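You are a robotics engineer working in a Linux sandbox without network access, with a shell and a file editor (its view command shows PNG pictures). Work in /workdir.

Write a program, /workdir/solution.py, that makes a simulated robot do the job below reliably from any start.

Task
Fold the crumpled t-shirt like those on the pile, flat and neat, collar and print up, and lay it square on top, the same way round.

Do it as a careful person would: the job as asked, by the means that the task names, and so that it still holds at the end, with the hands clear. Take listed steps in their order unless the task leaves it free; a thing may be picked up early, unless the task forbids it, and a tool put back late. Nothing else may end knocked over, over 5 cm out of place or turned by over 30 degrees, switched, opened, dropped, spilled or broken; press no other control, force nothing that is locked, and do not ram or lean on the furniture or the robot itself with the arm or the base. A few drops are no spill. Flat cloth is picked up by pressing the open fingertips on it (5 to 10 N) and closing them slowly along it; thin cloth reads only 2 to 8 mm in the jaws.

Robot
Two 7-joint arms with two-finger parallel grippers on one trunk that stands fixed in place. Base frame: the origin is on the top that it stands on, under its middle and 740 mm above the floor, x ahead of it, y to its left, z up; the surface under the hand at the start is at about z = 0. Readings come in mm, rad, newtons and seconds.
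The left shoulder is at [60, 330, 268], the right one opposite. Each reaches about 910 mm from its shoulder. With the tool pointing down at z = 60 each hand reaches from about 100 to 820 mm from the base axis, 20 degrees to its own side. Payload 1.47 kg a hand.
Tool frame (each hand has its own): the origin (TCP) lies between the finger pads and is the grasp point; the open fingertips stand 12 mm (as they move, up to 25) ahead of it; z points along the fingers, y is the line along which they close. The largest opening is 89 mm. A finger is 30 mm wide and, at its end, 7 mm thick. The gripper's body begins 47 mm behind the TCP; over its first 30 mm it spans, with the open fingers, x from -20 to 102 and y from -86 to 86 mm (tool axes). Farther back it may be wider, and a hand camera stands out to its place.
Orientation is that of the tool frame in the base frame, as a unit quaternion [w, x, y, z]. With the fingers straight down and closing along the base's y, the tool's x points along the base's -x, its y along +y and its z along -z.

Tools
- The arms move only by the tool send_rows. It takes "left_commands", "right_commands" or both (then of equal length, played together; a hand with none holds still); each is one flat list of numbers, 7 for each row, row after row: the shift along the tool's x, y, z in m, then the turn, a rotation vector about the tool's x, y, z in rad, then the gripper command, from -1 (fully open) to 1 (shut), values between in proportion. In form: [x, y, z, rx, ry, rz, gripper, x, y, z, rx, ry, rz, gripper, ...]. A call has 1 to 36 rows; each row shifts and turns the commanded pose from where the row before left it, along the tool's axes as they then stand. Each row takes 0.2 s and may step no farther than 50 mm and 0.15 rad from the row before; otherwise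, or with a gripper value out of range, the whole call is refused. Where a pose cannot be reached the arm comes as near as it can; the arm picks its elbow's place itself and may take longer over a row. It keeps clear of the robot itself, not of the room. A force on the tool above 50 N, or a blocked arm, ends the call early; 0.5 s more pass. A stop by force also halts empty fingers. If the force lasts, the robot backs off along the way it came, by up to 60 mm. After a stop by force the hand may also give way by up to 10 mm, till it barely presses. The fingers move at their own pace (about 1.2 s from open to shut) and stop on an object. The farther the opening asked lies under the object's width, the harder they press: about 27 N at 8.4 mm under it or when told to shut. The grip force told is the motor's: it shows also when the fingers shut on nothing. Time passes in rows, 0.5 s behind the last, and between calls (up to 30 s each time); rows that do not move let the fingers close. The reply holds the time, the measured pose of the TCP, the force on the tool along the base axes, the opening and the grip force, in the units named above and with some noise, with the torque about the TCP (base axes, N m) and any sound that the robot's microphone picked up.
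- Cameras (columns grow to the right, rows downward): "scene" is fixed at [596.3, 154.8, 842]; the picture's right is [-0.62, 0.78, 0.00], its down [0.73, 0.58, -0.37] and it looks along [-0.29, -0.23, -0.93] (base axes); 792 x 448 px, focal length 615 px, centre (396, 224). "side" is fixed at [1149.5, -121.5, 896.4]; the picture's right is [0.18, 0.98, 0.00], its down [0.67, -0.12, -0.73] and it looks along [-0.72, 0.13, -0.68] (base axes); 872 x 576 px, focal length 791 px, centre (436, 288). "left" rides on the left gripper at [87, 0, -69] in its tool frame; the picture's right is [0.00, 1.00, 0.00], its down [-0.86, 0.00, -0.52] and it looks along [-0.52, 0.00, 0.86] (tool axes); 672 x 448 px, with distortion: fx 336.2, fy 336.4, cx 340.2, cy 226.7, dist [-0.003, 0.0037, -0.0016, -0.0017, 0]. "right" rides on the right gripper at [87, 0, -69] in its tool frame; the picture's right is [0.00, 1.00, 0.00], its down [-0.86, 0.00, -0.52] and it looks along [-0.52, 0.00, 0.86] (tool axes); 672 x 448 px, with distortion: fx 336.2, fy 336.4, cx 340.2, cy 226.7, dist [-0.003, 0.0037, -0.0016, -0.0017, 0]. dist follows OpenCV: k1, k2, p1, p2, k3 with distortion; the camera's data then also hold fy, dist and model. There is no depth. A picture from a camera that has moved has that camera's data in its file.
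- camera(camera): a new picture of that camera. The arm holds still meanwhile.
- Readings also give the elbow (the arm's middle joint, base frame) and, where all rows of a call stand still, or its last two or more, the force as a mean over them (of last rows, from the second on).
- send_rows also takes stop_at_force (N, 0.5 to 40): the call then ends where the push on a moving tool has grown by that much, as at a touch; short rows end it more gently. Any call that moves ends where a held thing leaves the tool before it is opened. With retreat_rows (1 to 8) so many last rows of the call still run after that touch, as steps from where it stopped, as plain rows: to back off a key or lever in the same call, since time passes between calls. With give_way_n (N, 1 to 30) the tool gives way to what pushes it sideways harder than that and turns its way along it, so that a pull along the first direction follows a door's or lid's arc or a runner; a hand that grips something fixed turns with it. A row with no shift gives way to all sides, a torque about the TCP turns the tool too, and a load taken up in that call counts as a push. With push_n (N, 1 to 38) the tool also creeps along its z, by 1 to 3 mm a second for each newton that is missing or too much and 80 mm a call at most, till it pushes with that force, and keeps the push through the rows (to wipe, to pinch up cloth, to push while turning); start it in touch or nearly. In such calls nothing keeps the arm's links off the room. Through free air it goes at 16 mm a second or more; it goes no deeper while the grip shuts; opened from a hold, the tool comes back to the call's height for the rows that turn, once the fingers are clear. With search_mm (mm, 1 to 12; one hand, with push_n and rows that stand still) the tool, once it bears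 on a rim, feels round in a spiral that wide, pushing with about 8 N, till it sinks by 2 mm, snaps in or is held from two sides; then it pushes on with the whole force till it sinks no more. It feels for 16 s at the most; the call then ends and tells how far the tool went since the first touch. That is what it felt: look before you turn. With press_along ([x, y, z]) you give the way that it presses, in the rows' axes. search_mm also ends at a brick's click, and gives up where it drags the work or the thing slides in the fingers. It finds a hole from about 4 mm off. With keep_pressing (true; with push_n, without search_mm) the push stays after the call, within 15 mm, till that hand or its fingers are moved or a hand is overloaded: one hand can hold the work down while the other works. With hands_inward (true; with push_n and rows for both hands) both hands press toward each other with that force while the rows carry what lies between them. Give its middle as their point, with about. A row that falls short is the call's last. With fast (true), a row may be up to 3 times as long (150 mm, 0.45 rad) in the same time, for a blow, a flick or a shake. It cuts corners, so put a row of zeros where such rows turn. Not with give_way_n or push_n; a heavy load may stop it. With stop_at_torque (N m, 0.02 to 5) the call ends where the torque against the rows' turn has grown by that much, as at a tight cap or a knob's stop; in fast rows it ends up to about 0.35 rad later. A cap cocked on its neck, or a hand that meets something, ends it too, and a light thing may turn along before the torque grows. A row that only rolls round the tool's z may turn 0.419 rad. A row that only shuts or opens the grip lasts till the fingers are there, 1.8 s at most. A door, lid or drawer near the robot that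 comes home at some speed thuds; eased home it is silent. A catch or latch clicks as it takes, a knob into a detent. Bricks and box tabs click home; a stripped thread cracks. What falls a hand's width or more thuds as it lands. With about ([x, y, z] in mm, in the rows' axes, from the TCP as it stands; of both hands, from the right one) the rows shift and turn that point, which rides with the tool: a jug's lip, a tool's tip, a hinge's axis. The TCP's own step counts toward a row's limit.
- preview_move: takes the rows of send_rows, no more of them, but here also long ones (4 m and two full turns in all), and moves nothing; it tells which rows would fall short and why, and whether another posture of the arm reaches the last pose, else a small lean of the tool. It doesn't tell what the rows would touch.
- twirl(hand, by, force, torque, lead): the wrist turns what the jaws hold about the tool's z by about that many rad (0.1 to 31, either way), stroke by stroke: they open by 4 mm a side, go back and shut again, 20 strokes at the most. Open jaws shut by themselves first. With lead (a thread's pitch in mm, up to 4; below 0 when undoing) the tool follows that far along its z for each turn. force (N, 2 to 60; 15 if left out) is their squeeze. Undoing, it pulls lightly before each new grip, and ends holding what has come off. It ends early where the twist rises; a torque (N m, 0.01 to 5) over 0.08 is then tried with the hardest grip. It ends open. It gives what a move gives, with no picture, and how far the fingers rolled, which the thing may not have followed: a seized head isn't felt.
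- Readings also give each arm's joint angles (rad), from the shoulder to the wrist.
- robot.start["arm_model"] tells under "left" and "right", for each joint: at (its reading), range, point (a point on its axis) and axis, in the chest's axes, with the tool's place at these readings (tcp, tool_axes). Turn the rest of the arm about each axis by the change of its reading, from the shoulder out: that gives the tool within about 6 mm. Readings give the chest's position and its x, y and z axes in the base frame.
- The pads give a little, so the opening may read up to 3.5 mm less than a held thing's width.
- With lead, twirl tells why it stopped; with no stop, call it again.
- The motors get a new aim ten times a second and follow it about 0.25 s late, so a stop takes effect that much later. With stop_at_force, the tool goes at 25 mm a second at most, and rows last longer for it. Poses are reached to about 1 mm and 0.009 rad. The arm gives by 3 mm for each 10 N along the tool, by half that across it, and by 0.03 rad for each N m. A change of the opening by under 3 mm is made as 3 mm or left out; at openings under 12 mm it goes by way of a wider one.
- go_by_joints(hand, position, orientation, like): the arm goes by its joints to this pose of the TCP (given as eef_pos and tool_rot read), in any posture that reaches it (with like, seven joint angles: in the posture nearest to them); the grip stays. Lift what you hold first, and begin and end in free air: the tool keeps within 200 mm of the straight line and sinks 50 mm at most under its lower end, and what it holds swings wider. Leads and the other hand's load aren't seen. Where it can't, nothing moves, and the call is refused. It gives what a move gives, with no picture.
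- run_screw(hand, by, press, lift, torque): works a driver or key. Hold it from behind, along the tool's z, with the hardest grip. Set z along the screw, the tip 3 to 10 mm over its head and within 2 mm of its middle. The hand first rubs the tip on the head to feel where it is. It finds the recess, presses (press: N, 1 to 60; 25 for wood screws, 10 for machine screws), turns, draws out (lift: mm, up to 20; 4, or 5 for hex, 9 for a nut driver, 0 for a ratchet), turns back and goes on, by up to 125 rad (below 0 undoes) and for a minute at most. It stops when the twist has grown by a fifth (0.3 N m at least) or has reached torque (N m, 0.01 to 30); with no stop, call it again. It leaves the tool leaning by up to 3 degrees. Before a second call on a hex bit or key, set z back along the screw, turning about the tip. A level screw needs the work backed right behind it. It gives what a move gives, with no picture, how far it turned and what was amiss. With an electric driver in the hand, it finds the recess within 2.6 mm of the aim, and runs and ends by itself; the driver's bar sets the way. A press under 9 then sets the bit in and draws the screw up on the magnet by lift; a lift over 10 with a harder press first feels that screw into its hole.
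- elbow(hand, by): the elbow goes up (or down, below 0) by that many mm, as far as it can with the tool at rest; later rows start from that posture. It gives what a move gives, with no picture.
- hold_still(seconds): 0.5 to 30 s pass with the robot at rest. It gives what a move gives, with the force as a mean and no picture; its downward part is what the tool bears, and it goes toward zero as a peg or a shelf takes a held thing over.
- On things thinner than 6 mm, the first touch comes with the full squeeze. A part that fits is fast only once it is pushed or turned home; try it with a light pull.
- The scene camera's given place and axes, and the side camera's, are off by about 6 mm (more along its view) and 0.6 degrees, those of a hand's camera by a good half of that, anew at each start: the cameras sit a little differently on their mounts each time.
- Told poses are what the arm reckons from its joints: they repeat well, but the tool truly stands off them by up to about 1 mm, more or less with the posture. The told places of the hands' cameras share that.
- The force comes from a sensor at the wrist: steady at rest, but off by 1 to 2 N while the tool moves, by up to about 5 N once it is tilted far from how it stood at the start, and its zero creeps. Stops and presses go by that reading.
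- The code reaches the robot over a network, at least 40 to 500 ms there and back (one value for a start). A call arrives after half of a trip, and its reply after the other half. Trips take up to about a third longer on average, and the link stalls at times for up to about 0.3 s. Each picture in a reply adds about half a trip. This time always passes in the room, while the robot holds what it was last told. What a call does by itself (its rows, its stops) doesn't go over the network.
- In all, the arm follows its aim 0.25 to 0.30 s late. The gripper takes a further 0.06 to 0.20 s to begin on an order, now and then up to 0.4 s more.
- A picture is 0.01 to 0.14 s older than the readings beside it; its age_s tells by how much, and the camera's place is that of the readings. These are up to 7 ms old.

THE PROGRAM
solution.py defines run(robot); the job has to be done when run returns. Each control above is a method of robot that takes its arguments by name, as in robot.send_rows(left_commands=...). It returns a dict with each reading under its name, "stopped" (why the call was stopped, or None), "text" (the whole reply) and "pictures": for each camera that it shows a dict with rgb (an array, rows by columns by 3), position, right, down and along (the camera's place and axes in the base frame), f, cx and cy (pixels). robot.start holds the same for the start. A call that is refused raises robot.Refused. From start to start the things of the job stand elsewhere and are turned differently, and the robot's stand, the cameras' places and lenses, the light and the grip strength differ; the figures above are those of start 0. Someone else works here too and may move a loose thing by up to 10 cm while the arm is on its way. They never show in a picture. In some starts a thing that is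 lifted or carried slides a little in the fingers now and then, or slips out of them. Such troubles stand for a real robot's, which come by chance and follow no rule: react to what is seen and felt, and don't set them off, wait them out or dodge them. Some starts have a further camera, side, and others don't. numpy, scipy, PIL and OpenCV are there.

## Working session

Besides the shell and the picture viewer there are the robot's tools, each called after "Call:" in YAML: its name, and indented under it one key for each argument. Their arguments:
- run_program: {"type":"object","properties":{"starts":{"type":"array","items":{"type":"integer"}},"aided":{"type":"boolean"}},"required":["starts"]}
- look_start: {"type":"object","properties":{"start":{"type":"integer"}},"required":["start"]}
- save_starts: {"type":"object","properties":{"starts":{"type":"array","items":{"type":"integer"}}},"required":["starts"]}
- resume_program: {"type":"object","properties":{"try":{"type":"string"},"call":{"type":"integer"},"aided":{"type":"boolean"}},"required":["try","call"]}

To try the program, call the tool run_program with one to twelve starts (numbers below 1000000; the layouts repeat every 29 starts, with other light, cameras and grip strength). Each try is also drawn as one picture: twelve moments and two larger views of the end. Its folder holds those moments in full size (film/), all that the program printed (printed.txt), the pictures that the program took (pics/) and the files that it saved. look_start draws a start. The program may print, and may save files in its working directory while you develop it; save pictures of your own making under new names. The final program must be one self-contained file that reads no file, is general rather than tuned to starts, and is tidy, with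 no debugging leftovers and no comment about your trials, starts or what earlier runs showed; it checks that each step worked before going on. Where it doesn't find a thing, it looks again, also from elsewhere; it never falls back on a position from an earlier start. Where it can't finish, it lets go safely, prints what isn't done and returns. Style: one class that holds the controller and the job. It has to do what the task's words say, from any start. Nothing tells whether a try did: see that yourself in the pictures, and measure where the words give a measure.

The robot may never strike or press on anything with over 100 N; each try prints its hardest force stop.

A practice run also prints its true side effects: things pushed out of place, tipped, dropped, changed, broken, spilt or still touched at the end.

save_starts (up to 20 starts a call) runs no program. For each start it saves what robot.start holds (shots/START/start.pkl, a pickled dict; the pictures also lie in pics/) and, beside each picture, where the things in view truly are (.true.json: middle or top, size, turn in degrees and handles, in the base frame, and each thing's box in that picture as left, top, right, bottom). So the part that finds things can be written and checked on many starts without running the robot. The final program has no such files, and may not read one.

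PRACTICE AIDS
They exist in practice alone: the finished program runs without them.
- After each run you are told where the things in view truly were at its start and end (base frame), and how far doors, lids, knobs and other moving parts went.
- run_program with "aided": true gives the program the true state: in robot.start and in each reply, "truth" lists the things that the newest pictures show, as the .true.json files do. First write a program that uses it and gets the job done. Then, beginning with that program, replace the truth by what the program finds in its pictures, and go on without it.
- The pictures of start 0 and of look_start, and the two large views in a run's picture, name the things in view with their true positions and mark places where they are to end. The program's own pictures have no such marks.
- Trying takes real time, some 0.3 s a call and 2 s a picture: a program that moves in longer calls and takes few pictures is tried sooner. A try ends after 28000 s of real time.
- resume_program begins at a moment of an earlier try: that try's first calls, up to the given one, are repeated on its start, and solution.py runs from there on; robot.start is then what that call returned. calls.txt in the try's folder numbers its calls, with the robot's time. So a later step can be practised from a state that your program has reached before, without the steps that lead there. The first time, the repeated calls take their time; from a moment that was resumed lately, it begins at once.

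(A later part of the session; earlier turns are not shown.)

View /tmp/m.png

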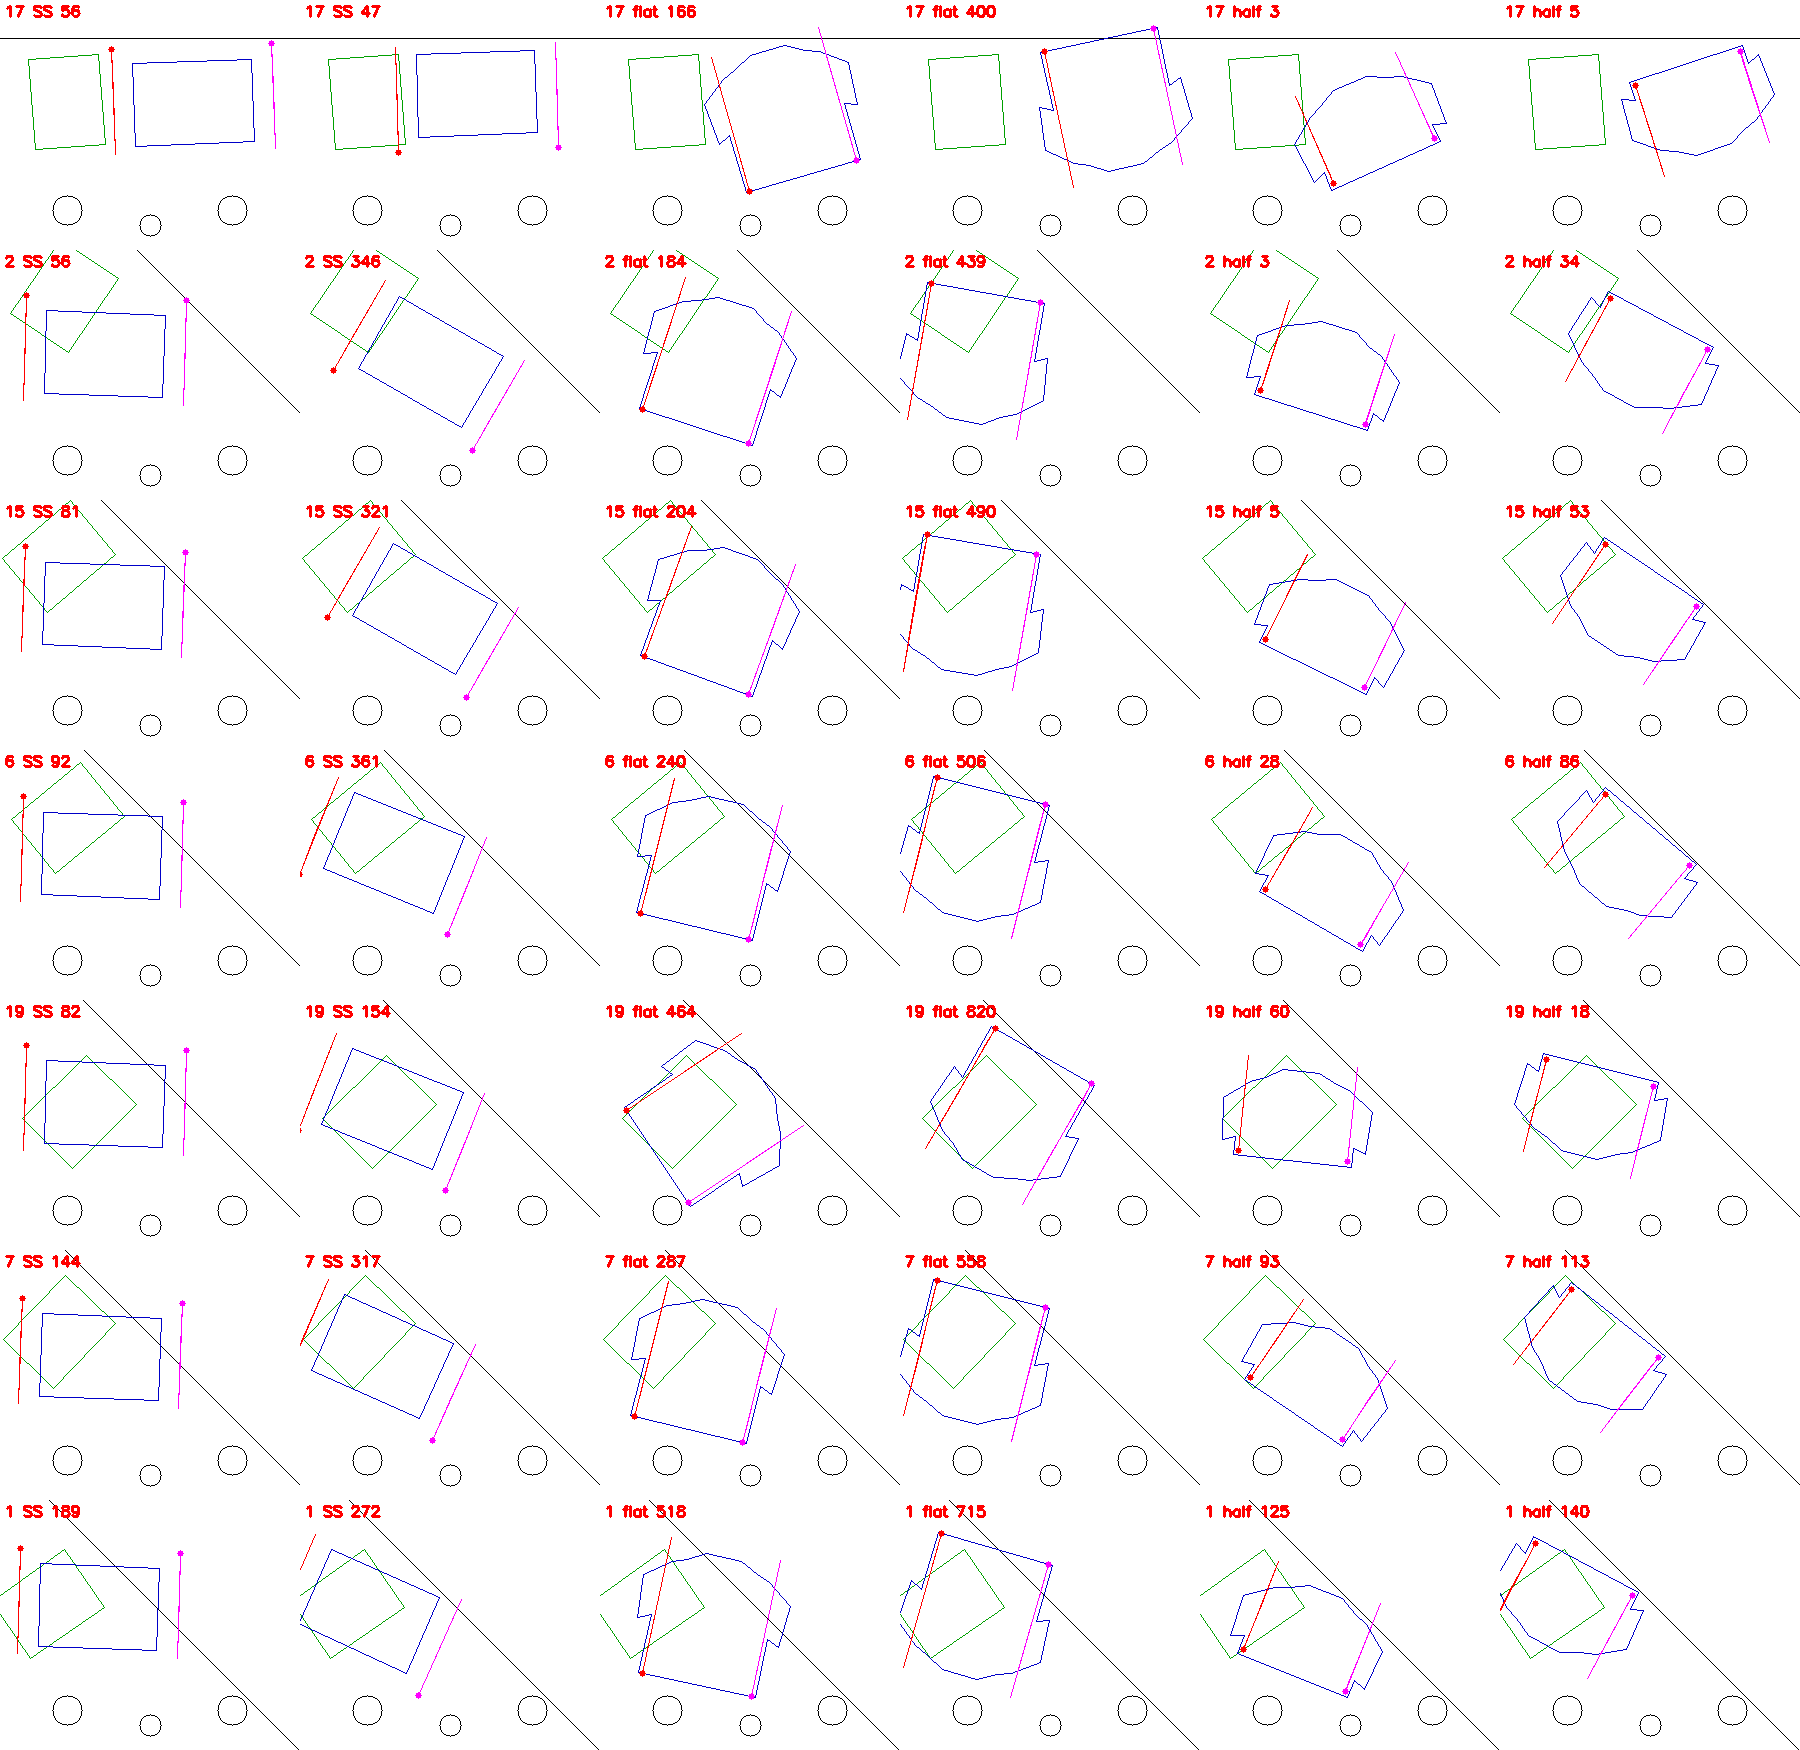

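```bash
cd /workdir; ls; ls w runs; wc -l w/*.py; cat w/main.py
```

```text
dev
pics
runs
shots
solution.py
start0
w
runs:
003_start18
004_start0
005_start0
005_start17
005_start23
005_start29
006_start0
006_start13
006_start17
006_start23
006_start25
006_start26
006_start29
007_start29
008_start0
010_start0
010_start13
010_start17
010_start23
010_start26
010_start29
010_start42
010_start46
010_start52
010_start55
010_start58
010_start81
011_start1
011_start12
011_start16
011_start18
011_start19
011_start2
011_start21
011_start24
011_start25
011_start27
011_start8
011_start9

w:
a.txt
b.txt
build.sh
core.py
dev.py
exp1.py
m.png
main.py
mock
mock.py
var.py
  253 w/core.py
  131 w/dev.py
  437 w/exp1.py
  856 w/main.py
  163 w/mock.py
    3 w/var.py
 1843 total
"""Fold the crumpled t-shirt and lay it on the pile.

The shirt is opened by its lowest tips, laid out by its hem, halved, tucked to the pile's width and carried over.
Each of these is a pinch with both hands, a taut hang and a drape.

Places in the plane are complex numbers x + iy in mm. A frame is (origin, unit direction); a shirt's frame starts on
the orange line of its print and points to the collar. A hand's state is [x, y, z, heading, lean x, lean y]: where
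its fingertips are, and how it is rolled and tilted, in degrees.
"""
import cv2
import numpy as np
from scipy import ndimage
from scipy.spatial.transform import Rotation

HANDS = ("left", "right")
UP = np.array([0.0, 0.0, 1.0])
TIP = 24.0              # fingertips ahead of the TCP
OPEN = 89.0             # widest opening
PATIENCE = 900.0        # seconds after which no new attempt is begun

# The shirt in its own frame.
COLLAR, SHOULDER, FOLD, HEM = 225.0, 187.0, -135.0, -460.0
SIDE, SLEEVE = 238.0, 365.0
CREASE = 143.0          # from the middle to where a side is turned under

# The pile in the frame of its top shirt.
PILE_MIDDLE, PILE_LENGTH, PILE_WIDTH, PILE_TOP = 40.0, 360.0, 280.0, 40.0

P = dict(run=110, halve_w=42, halve_pull=3.5, tuck_w=62, tuck_pull=4.5, tuck_in=22, turn_z=255, stack_w=64, stack_in=35, stack_end=24,
         stack_f=8, stack_ridge="along", stack_pull=1.03, stack_drag=15, back=28, sweep=25, low=8, tuck_f=8)


def unit(angle):
    return np.exp(1j * np.radians(angle))


def azimuth(place):
    return np.degrees(np.angle(place))


def wrap(angle):
    return (angle + 180.0) % 360.0 - 180.0


def norm(vector):
    return np.linalg.norm(vector, axis=-1)


def flat(point):
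    point = np.asarray(point, float)
    return point[..., 0] + 1j * point[..., 1]


def solid(place, z):
    return np.stack(np.broadcast_arrays(np.real(place), np.imag(place), z), -1)


def stance(place, z, heading, lean=0j):
    return np.stack(np.broadcast_arrays(np.real(place), np.imag(place), z, heading, np.real(lean), np.imag(lean)), -1)


def patch(x0, x1, y0, y1, step):
    """A grid of places."""
    return np.arange(x0, x1 + 1e-6, step)[:, None] + 1j * np.arange(y0, y1 + 1e-6, step)


def world(frame, local):
    return frame[0] + frame[1] * local


def local(frame, place):
    return (place - frame[0]) / frame[1]


def excess(amount):
    """A cost that is nil below zero and grows ever faster above."""
    return np.maximum(amount, 0) ** 2 / 40


def other(hand):
    return HANDS[hand == "left"]


class ShirtFolder:
    """The controller and the job. A step that doesn't work raises RuntimeError."""

    def __init__(self, robot):
        self.robot = robot
        self.now = robot.start
        self.grip = dict.fromkeys(HANDS, OPEN)
        chest = np.array(robot.start["chest axes"], float).T
        models = robot.start["arm_model"]
        self.shoulder = {h: chest @ models[h]["point"][0] + robot.start["chest position"] for h in HANDS}
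        self.sense = {h: np.sign(models[h]["axis"][0][2]) for h in HANDS}
        self.white, self.views = {}, []
        self.pile = None        # frame of the pile's top shirt
        self.brink = None       # frame on the table's far edge, pointing outward
        self.shirt = None       # frame in which the shirt was last laid

    def call(self, name, **arguments):
        try:
            reply = getattr(self.robot, name)(**arguments)
        except self.robot.Refused as refusal:
            raise RuntimeError(f"{name} was refused: {refusal}") from None
        if "left_eef_pos" in reply:
            self.now = reply
        return reply

    # ------------------------------------------------------------------ the arms' geometry

    def axes(self, hand):
        w, x, y, z = self.now[hand + "_tool_rot"]
        return Rotation.from_quat([x, y, z, w])

    def tip(self, hand):
        return np.array(self.now[hand + "_eef_pos"], float) + self.axes(hand).apply(TIP * UP)

    def width(self, hand):
        return self.now[hand + "_width"]

    def holds(self, hand):
        return self.grip[hand] == 0 and self.width(hand) > 0.8

    def bearing(self, hand, place):
        return azimuth(place - flat(self.shoulder[hand]))

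    def state(self, hand):
        axes, tip = self.axes(hand), self.tip(hand)
        z = axes.apply(UP)
        lean = unit(azimuth(flat(z))) * np.degrees(np.arccos(np.clip(-z[2], -1, 1)))
        heading = azimuth(flat((self.tilt(lean).inv() * axes).apply([1, 0, 0])))
        bearing = self.bearing(hand, flat(tip))
        return stance(flat(tip), tip[2], bearing + wrap(heading - bearing), lean)

    @staticmethod
    def tilt(lean):
        return Rotation.from_rotvec(solid(-1j * lean, 0), degrees=True)

    def poses(self, states):
        """The TCP's positions and rotations."""
        roll = Rotation.from_euler("zx", np.c_[-states[:, 3], np.full(len(states), 180)], degrees=True)
        axes = self.tilt(flat(states[:, 4:])) * roll
        return states[:, :3] - axes.apply(TIP * UP), axes

    def wrist(self, hand, states):
        """Where the wrist joint and the flange are."""
        lean = flat(states[..., 4:]) * np.pi / 180
        z = solid(lean * np.sinc(abs(lean) / np.pi), -np.cos(abs(lean)))
        flange = states[..., :3] - (247 + TIP) * z
        offset = np.cross(z, solid(unit(self.bearing(hand, flat(states[..., :3] - 100 * z)) + 90), 0))
        return flange - 76 * offset / np.maximum(norm(offset), 1e-6)[..., None], flange

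    def strain(self, hand, states):
        """By how many mm the wrist is outside the shell in which the arm moves freely."""
        d = self.wrist(hand, states)[0] - self.shoulder[hand]
        return (np.maximum(norm(d) - 612, 0) + np.maximum(205 - norm(d), 0)
                + np.maximum(np.minimum(150 - abs(flat(d)), 260 - d[..., 2]), 0))

    def reachable(self, hand, states):
        """The states with as much lean added, away from the shoulder or toward it, as the reach asks."""
        states = np.array(states, float, ndmin=2)
        extra = np.arange(-35.0, 120.0)
        options = states[:, None] + stance(0j, 0, 0, extra * unit(self.bearing(hand, flat(states)))[:, None])
        return options[np.arange(len(states)), np.argmin(self.strain(hand, options) + 0.25 * abs(extra), 1)]

    def body(self, hand, states, elbow=None):
        """Centres and radii of spheres that cover the arm; the last four are the gripper."""
        tcp, axes = self.poses(states)
        wrist, flange = self.wrist(hand, states)
        shoulder = np.broadcast_to(self.shoulder[hand], wrist.shape)
        if elbow is None:
            d = wrist - shoulder
            reach = np.minimum(norm(d), 648)
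            bend = np.arccos(np.clip((298 ** 2 + reach ** 2 - 351 ** 2) / (2 * 298 * reach), -1, 1))
            pitch = np.arctan2(d[:, 2], abs(flat(d))) + bend
            elbow = shoulder + 298 * solid(unit(azimuth(flat(d))) * np.cos(pitch), np.sin(pitch))
        links = ((shoulder * [1, 1, 0.1], shoulder, 4, 66), (shoulder, elbow, 5, 68), (elbow, wrist, 6, 58),
                 (flange, flange + (tcp - flange) * 0.7, 4, 46))
        spheres = [(a + (b - a) * t, radius) for a, b, count, radius in links for t in np.linspace(0, 1, count)]
        spheres += [(tcp + axes.apply(point), 31) for point in ((0, 45, -55), (0, -45, -55), (82, 0, -72), (0, 0, 0))]
        return np.stack([centre for centre, _ in spheres], 1), np.array([radius for _, radius in spheres])

    def clearance(self, left, right):
        """The gap between the arms, and between them and the mast, for each pair of states."""
        (a, ra), (b, rb) = self.body("left", left), self.body("right", right)
        gap = (norm(a[:, :, None] - b[:, None]) - ra[:, None] - rb).min((1, 2))
        for centres, radii in ((a, ra), (b, rb)):
            gap = np.minimum(gap, (abs(flat(centres)) - radii - np.where(centres[..., 2] < 130, 55, 25)).min(1))
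        return gap

    def depth(self, state, opening):
        """How far the lowest part of a tilted gripper lies under the middle of its fingertips."""
        parts = [(x, y * side, z) for side in (1, -1) for x, y, z in (
            (15, opening / 2 + 7, 0), (-15, opening / 2 + 7, 0), (102, 25, -71), (-20, 50 + 0.4 * opening, -71),
            (20, 50 + 0.4 * opening, -71), (-46, 0, -150))]
        return -self.poses(state[None])[1][0].apply(parts)[:, 2].min()

    # ------------------------------------------------------------------ motion

    def tracks(self, paths, step):
        """Cut the hands' paths through their way points into rows that they run together."""
        last = {h: self.state(h) for h in paths}
        tracks = {h: [] for h in paths}
        for k in range(max(map(len, paths.values()))):
            dense, effort = {}, 1e-6
            for h, path in paths.items():
                goal = np.array(path[min(k, len(path) - 1)], float)
                bearing = self.bearing(h, flat(goal))
                goal[3] = bearing + wrap(goal[3] - bearing)
                dense[h] = self.reachable(h, np.linspace(last[h], goal, 41))
                dense[h][0] = tracks[h][-1][-1] if k else last[h]
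                last[h] = goal
                tcp, axes = self.poses(dense[h])
                turns = (axes[:-1].inv() * axes[1:]).magnitude()
                effort = np.maximum(effort, np.maximum(norm(np.diff(tcp, axis=0)) / step, turns / 0.14))
            effort = np.r_[0, np.cumsum(effort)]
            marks = np.linspace(0, effort[-1], int(np.ceil(effort[-1])) + 1)[1:]
            for h in paths:
                tracks[h].append(np.stack([np.interp(marks, effort, column) for column in dense[h].T], 1))
        return {h: np.vstack(parts) for h, parts in tracks.items()}

    def rows(self, hand, track):
        here, turned, rows = np.array(self.now[hand + "_eef_pos"], float), self.axes(hand), []
        tcp, axes = self.poses(track)
        for k in range(len(track)):
            shift, turn = turned.inv().apply(tcp[k] - here), (turned.inv() * axes[k]).as_rotvec()
            shift, turn = shift * min(1, 49.8 / (norm(shift) + 1e-9)), turn * min(1, 0.149 / (norm(turn) + 1e-9))
            rows += [*shift / 1000, *turn, 1 - 2 * self.grip[hand] / OPEN]
            here, turned = here + turned.apply(shift), turned * Rotation.from_rotvec(turn)
        return [float(value) for value in rows]

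    def move(self, paths, step=47.0, rest=0, slack=15.0, **options):
        """Run the hands through their way points, skipping rows that fall short; they must end within slack mm."""
        tracks = {h: np.vstack([t] + [t[-1]] * rest) for h, t in self.tracks(paths, step).items()}
        for _ in range(10):
            part = {h: track[:35] for h, track in tracks.items()}
            reply = self.call("send_rows", **{h + "_commands": self.rows(h, t) for h, t in part.items()}, **options)
            for h in HANDS:
                if self.grip[h] == 0 and not self.holds(h):
                    raise RuntimeError(f"the cloth left the {h} hand")
            if reply["stopped"]:
                if "stop_at_force" in options:
                    return
                raise RuntimeError("a move was stopped: " + reply["stopped"])
            misses = np.max([norm((t - self.state(h)) * [1, 1, 1, 2, 2, 2]) for h, t in part.items()], 0)
            done = len(misses) if misses[-1] < 10 else np.argmin(misses) + 2
            if done >= len(next(iter(tracks.values()))):
                break
            tracks = {h: track[done:] for h, track in tracks.items()}
        if max(norm(self.tip(h) - track[-1, :3]) for h, track in tracks.items()) > slack:
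            raise RuntimeError("a hand fell short of its goal")

    def fingers(self, hands, openings, **options):
        """Set the fingers to one opening after the other, with the hands at rest."""
        rows = [float(value) for opening in openings for value in (0, 0, 0, 0, 0, 0, 1 - 2 * opening / OPEN)]
        self.grip.update(dict.fromkeys(hands, openings[-1]))
        self.call("send_rows", **{h + "_commands": rows for h in hands}, **options)

    def swing(self, hand, goal):
        """Go by the joints, into the posture with the elbow up and the wrist unwound."""
        tcp, axes = self.poses(self.reachable(hand, goal))
        bearing = self.bearing(hand, flat(goal))
        like = np.radians([bearing, 0, 0, 0, 0, 0, wrap(bearing - goal[3])]) * self.sense[hand] + [0, 0, 0, 1.7, 0, 1, 0]
        self.call("go_by_joints", hand=hand, position=tcp[0].tolist(),
                  orientation=np.roll(axes.as_quat()[0], 1).tolist(), like=like.tolist())

    def upright(self, hand, place, z, lean=0.0):
        """The state with the wrist unwound and the fingers tilted away from the shoulder."""
        bearing = self.bearing(hand, place)
        return stance(place, z, bearing, lean * unit(bearing))

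    def berth(self, hand):
        """Where a hand waits."""
        return flat(self.shoulder[hand]) + 330 * unit(15 if hand == "left" else -15)

    def pair(self):
        """The middle between the hands, the azimuth from the right to the left one and their distance."""
        left, right = flat(self.tip("left")), flat(self.tip("right"))
        return (left + right) / 2, 90 + wrap(azimuth(left - right) - 90), abs(left - right)

    def carry(self, ways, **options):
        """Move both hands as one, through (middle, azimuth, distance, z, lean)."""
        last = [*self.pair(), self.tip("left")[2], ways[0][4]]
        twist = {h: self.state(h)[3] - last[1] for h in HANDS}
        paths = {h: [] for h in HANDS}
        for way in ways:
            count = int(abs(way[1] - last[1]) // 18) + 1
            for t in np.linspace(0, 1, count + 1)[1:]:
                middle, angle, span, z, lean = (a + (b - a) * t for a, b in zip(last, way))
                for h, side in zip(HANDS, (0.5, -0.5)):
                    place = middle + unit(angle) * span * side
                    bearing = self.bearing(h, place)
                    paths[h].append(stance(place, z, bearing + np.clip(angle + twist[h] - bearing, -155, 155), lean))
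            last = way
        self.move(paths, **options)

    # ------------------------------------------------------------------ pinching

    def stances(self, hand, place, floor, ridge, goal, turn):
        """Costs and states for pinching up a ridge of this azimuth, which is then turned and brought to the goal."""
< truncated lines 369-666 >
... where it lies thickest, and tell with which hand."""
        places = patch(0, 900, -700, 700, 4.0)
        for elsewhere in (None, 420, 420 - 250j, 420 + 250j):
            if elsewhere is not None:
                self.look(elsewhere)
            inside = ndimage.distance_transform_edt(self.cloth(places, 40) > 0.3)
            if inside.max() > 10:
                break
        else:
            raise RuntimeError("the shirt is not in sight")
        place = places.flat[inside.argmax()]
        hand = "left" if self.effort({"left": place}, 0) < self.effort({"right": place}, 0) + 20 else "right"
        self.grip[hand] = 58
        self.move({hand: [self.upright(hand, place, z) for z in (180, 45)],
                   other(hand): [self.upright(other(hand), self.berth(other(hand)), 470, 31)]})
        self.fingers([hand], [0])
        if not self.holds(hand):
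            self.pinch({hand: place}, self.bearing(hand, place), opening=58, thickness=25)
        return hand

    def pinch_tip(self, hand, frame):
        """Pinch the piece of the shirt that trails farthest behind in the frame."""
        places = patch(-260, 400, -380, 380, 3.0)
        points = places[self.blob(world(frame, places))]
        tip = points[points.real < points.real.min() + 7]
        tip = tip[np.argmin(abs(tip - tip.mean()))]
        inward = unit(azimuth(points[abs(points - tip) < 45].mean() - tip))
        self.pinch({hand: world(frame, tip + 16 * inward)}, azimuth(frame[1] * inward))

    def take_lowest(self, holder, hang):
        """Let the shirt hang, trail its lowest tip on the table and pinch that with the other hand."""
        free = other(holder)
        path = self.moments({holder: 0j}, 1, [(-40, hang + 50), (120, hang - 110), (340, hang - 290)])
        cloth = [(place, 1) for place in (-50 + 60j, -50 - 60j, 100 + 90j, 100 - 90j)] + [(260, 0.2)]
        _, frame = self.plan(cloth, path, [{holder: 340, free: 0j}])
        here, waiting = self.state(holder), self.state(free)
        way = [self.upright(holder, world(frame, places[holder]), z) for places, z in path]
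        self.move({holder: [stance(flat(here), max(here[2], 300), here[3]), way[0]],
                   free: [stance(flat(waiting), max(waiting[2], 400), waiting[3]), self.upright(free, self.berth(free), 470, 31)]},
                  rest=3, slack=60)
        self.move({holder: way[1:]}, slack=60)
        self.look(frame[0], [free], 340)
        self.pinch_tip(free, frame)

    def find_hem(self, frame):
        """The hem's frame and half its width, if a straight hem lies about the frame's origin."""
        distance, turn, _ = self.border(frame, 200, -1, 200, np.linspace(-130, 130, 7))
        frame = world(frame, 200 - distance), frame[1] * turn
        left, right = (self.edge(frame, 50, way, SIDE - 10, band=20) for way in (1j, -1j))
        frame, half = (world(frame, 0.5j * (left - right)), frame[1]), (left + right) / 2
        distance, turn, roughness = self.border(frame, 100, -1, 100, np.linspace(35 - half, half - 35, 11))
        if roughness < 22 and 195 < half < 255 and abs(azimuth(turn)) < 10:
            return (world(frame, 100 - distance), frame[1] * turn), half
        return None

    def open_out(self):
        """Get hold of both sleeves and drape the shirt so that its hem lies flat."""
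        holder = next((h for h in HANDS if self.holds(h)), None)
        if holder is None:
            holder = self.take_heap()
            self.take_lowest(holder, 470)
            self.fingers([holder], [70])
            holder = other(holder)
        self.take_lowest(holder, 750)
        free = other(holder)
        for _ in range(4):
            path = self.drape_path(500, 20)[:2] + [(-110, 140)]
            cloth = [(-20 + SIDE * side, 1) for side in (1j, -1j)] + [(-20, 1)] + [(200 + SIDE * side, 0.1) for side in (1j, -1j)]
            sites = []
            for side in (1j, -1j):
                holds = {"left": 500 + 320 * side, "right": 500 - 320 * side}
                corners = {"left": 220 * side, "right": -220 * side}
                sites.append((*self.plan(cloth, self.moments(holds, 1, path), [corners]), holds))
            _, frame, holds = min(sites, key=lambda site: site[0])
            middle, angle = world(frame, -30), azimuth(frame[1] * (holds["left"] - holds["right"]))
            self.move({h: [self.state(h) * [1, 1, 0, 1, 0, 0] + stance(0j, max(self.tip(h)[2], 260), 0),
                           self.upright(h, middle + unit(angle) * side, 540)] for h, side in zip(HANDS, (190, -190))}, slack=60)
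            self.move({h: [stance(middle + unit(angle) * side, 540, self.bearing(h, middle) + wrap(2 * (angle - self.bearing(h, middle))) / 2)]
                       for h, side in zip(HANDS, (215, -215))}, slack=60)
            span = self.stretch(760, 4.0)
            self.drape(frame, holds, 1, path, span - 12)
            self.release([free], opening=60)
            self.look(world(frame, 60), [free], 400)
            hem = self.find_hem(frame)
            if hem and span > 540:
                self.move({holder: [self.state(holder) * [1, 1, 0, 1, 0, 0] + stance(frame[1] * 40, 70, 0)]}, slack=80)
                self.release([holder], opening=60)
                self.shirt = hem
                return
            self.pinch_tip(free, frame)
            holder, free = free, holder
        raise RuntimeError("the hem doesn't come to lie flat")

    def share(self, frame, ends):
        """Give two local places to the hands, whichever way is easier."""
        return min((dict(zip(HANDS, order)) for order in (ends, ends[::-1])),
                   key=lambda holds: self.effort({h: world(frame, place) for h, place in holds.items()}, 0))

    def lay_out(self):
        """Hang the shirt from its hem and lay it out with the print up."""
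        frame, half = self.shirt
        corners = [100 - self.edge(frame, 100 + side * (half - 25), -1, 100) + 16 + side * (half - 18) for side in (1j, -1j)]
        places = {h: world(frame, place) for h, place in self.share(frame, corners).items()}
        hang, end = COLLAR - HEM - 15, FOLD - 50 - P["run"]
        path = [(end - COLLAR - 35, hang + 35), (end - 10, hang - 200), (end - FOLD + 85, FOLD - 50 - HEM - 15)]
        cloth = [(place, weight) for side in (1j, -1j) for place, weight in (
            (SHOULDER + 150 * side, 0.1), (50 + 280 * side, 0.05), (FOLD + SIDE * side, 1), (end + SIDE * side, 0.3))]
        sites = []
        for side in (1j, -1j):
            holds = {"left": end + 222 * side, "right": end - 222 * side}
            sides = {"left": FOLD + 220 * side, "right": FOLD - 220 * side}
            sites.append((*self.plan(cloth + [(0j, 1)], self.moments(holds, -1, path + [(0, 30)]), [sides]), holds))
        sites.sort(key=lambda site: site[0])
        self.pinch(places, azimuth(frame[1]) + 90, {h: world(sites[0][1], place) for h, place in sites[0][2].items()})
        self.hoist(300, frame[1] * 90)
        span = self.stretch(520, 3.0) - 6
        for _, frame, holds in sites + sites[:1]:
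            self.drape(frame, holds, -1, path, span)
            self.view()
            if self.prints(frame[0], 130, 6):
                middle, angle, _ = self.pair()
                self.carry([(world(frame, end), angle, span - 15, 32, 0j)], slack=60)
                self.release(HANDS, opening=50)
                self.shirt = frame
                return
            self.hoist(hang - 60, frame[1] * 120)
        raise RuntimeError("the print doesn't come to lie on top")

    def find_shirt(self, z):
        """Look for the print where the shirt was laid, and from elsewhere if it isn't there."""
        for aside in (0, -120):
            self.look(world(self.shirt, 20) + aside)
            self.find_pile(self.pile[0], 130)
            frames = [frame for frame in self.prints(self.shirt[0], 160, z) if abs(frame[0] - self.pile[0]) > 150]
            if frames:
                return frames[0]
        raise RuntimeError("the print is not in sight")

    @staticmethod
    def crease_ends(side):
        return [FOLD + 18 + CREASE * side, SHOULDER - P["tuck_in"] + CREASE * side]

    def halve(self):
        """Pinch both side seams at the fold, and drape the shirt with the hem half under the chest."""
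        frame = self.find_shirt(6)
        frame = frame[0], unit(azimuth(frame[1] + self.shirt[1]))
        widths = [self.edge(frame, FOLD, side, SIDE, band=14) for side in (1j, -1j)]
        if not 400 < sum(widths) < 520:
            raise RuntimeError("the shirt doesn't lie flat")
        ends = self.share(frame, [FOLD + side * (width - 18) for side, width in zip((1j, -1j), widths)])
        lip = P["halve_w"] / 2
        holds = {h: FOLD + lip + 220j * np.sign(place.imag) for h, place in ends.items()}
        path = self.drape_path(COLLAR - FOLD - lip, 30)
        cloth = [(place, weight) for side in (1j, -1j) for place, weight in (
            (COLLAR + CREASE * side, 1), (FOLD + CREASE * side, 1), (FOLD + SIDE * side, 0.2), (50 + 320 * side, 0.03))]
        creases = [dict(zip(HANDS, self.crease_ends(side)[::order])) for side in (1j, -1j) for order in (1, -1)]
        _, site = self.plan(cloth, self.moments(holds, -1, path + [(0, 20)]), creases)
        self.pinch({h: world(frame, place) for h, place in ends.items()}, azimuth(frame[1]) + 90,
                   {h: world(site, place) for h, place in holds.items()}, opening=P["halve_w"])
        self.hoist(200)
        self.drape(site, holds, -1, path, self.stretch(510, P["halve_pull"]) - 5, floor=0)
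        self.release(HANDS, -site[1])
        self.shirt = site

    def squared(self, frame, reach, height):
        """The print's frame squared with the fold edge, and where that edge lies in it."""
        distance, turn, _ = self.border(frame, 0j, -1, -FOLD, np.linspace(-reach, reach, 9), height=height)
        if abs(azimuth(turn)) > 12 or abs(distance + FOLD) > 35:
            raise RuntimeError("the fold doesn't lie square under the print")
        return (frame[0], frame[1] * turn), -distance

    @staticmethod
    def fold_ends(fold, right, left):
        """Where the hands take the folded shirt, whose sides lie so far to the right and the left of the print."""
        end = fold + P["stack_end"]
        return {"left": end - 1j * (right - P["stack_in"]), "right": end + 1j * (left - P["stack_in"])}

    def tuck(self):
        """Hang the halved shirt from one crease, lay the far side down first and the rest back over it."""
        frame, fold = self.squared(self.find_shirt(10), 170, 10)
        lip = P["tuck_w"] / 2 - 3
        hang, turn_z = SLEEVE + CREASE - lip, P["turn_z"]
        far = lip - 2 * CREASE + 8
        path = [(far + hang - turn_z + 25, hang + 35), (far + 60, turn_z + 95), (far - 25, turn_z + 20), (far, turn_z),
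                (far + 45, turn_z - 35), (-35, 70)]
        cloth = [(end + side * 150, 1) for end in (FOLD, COLLAR) for side in (1j, -1j)]
        then = [self.fold_ends(FOLD, PILE_WIDTH / 2, PILE_WIDTH / 2)]
        sites = []
        for side in (1j, -1j):
            shoulder = self.edge(frame, CREASE * side, 1, SHOULDER, height=10)
            ends = [fold + 18 + CREASE * side, min(shoulder, SHOULDER + 10) - P["tuck_in"] + CREASE * side]
            for order in (1, -1):
                places = dict(zip(HANDS, world(frame, np.array(ends[::order]))))
                holds = {h: end - side * (lip + 4) for h, end in zip(HANDS, ends[::order])}
                cost, site = self.plan(cloth, self.moments(holds, side, path + [(0, 20)]), then)
                cost += 2 * self.effort(places, 0) + sum(excess(self.trespass(place) + 40) for place in places.values())
                sites.append((cost, site, side, places, holds))
        _, site, side, places, holds = min(sites, key=lambda option: option[0])
        self.pinch(places, azimuth(frame[1]), {h: world(site, place) for h, place in holds.items()},
                   opening=P["tuck_w"], force=P["tuck_f"], thickness=12)
        self.hoist(200, -frame[1] * side * 70)
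        span = self.stretch(abs(places["left"] - places["right"]) * 1.1, P["tuck_pull"]) - 4
        self.drape(site, holds, side, path, span, floor=8, step=30)
        self.release(HANDS, site[1] * side)
        self.shirt = site

    def stack(self):
        """Carry the folded shirt by its fold edge and drape it on the pile."""
        frame, fold = self.squared(self.find_shirt(18), 90, 16)
        left, right = (self.border(frame, 0j, side, CREASE, np.linspace(-80, 120, 6) * -side.imag, height=16)[0] for side in (1j, -1j))
        collar = max(self.edge(frame, 72 * side, 1, COLLAR, band=4, height=10) for side in (1j, -1j))
        self.size = (fold, collar, left, right)
        self.look(world(self.pile, PILE_MIDDLE), ["left"])
        if not self.find_pile(self.pile[0], 160):
            self.survey()
        site = world(self.pile, PILE_MIDDLE - complex(fold + collar, left - right) / 2), self.pile[1]
        holds = self.fold_ends(fold, right, left)
        goals = {h: world(site, place) for h, place in holds.items()}
        ridge = dict.fromkeys(HANDS, azimuth(frame[1]) + (90 if P["stack_ridge"] == "along" else 0))
        if P["stack_ridge"] == "natural":
            ridge = {h: self.bearing(h, goals[h]) + azimuth(frame[1] / site[1]) for h in HANDS}
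        self.pinch({h: world(frame, place) for h, place in holds.items()}, ridge, goals,
                   opening=P["stack_w"], force=P["stack_f"], thickness=22)
        self.hoist(200, frame[1] * 100)
        path = self.drape_path(collar - fold - P["stack_end"], P["stack_drag"], PILE_TOP)
        self.drape(site, holds, -1, path, abs(holds["left"] - holds["right"]) * P["stack_pull"], floor=PILE_TOP + 8, step=30)
        self.release(HANDS, -site[1])
        self.shirt = site

    def inspect(self):
        self.look(world(self.pile, PILE_MIDDLE))

    def let_go(self):
        """Lower what is held onto the table and open the hands."""
        hands = [h for h in HANDS if self.holds(h)]
        self.grip.update({h: OPEN for h in HANDS if h not in hands})

    def work(self):
        self.survey()
        while self.now["clock"] < PATIENCE:
            try:
                for step in (self.open_out, self.lay_out, self.halve, self.tuck, self.stack, self.inspect):
                    step()
                return
            except RuntimeError as trouble:
                print("Starting over:", trouble)
                self.recover()

    def recover(self):
        held = [h for h in HANDS if self.holds(h)]
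        self.grip.update({h: OPEN for h in HANDS if h not in held[:1]})
        self.fingers([h for h in HANDS if h not in held[:1]], [OPEN])
        if not held:
            self.move({h: [self.state(h) + stance(0j, 100, 0)] for h in HANDS}, slack=100)
            self.look(400 + 0j)


def run(robot):
    ShirtFolder(robot).work()
```

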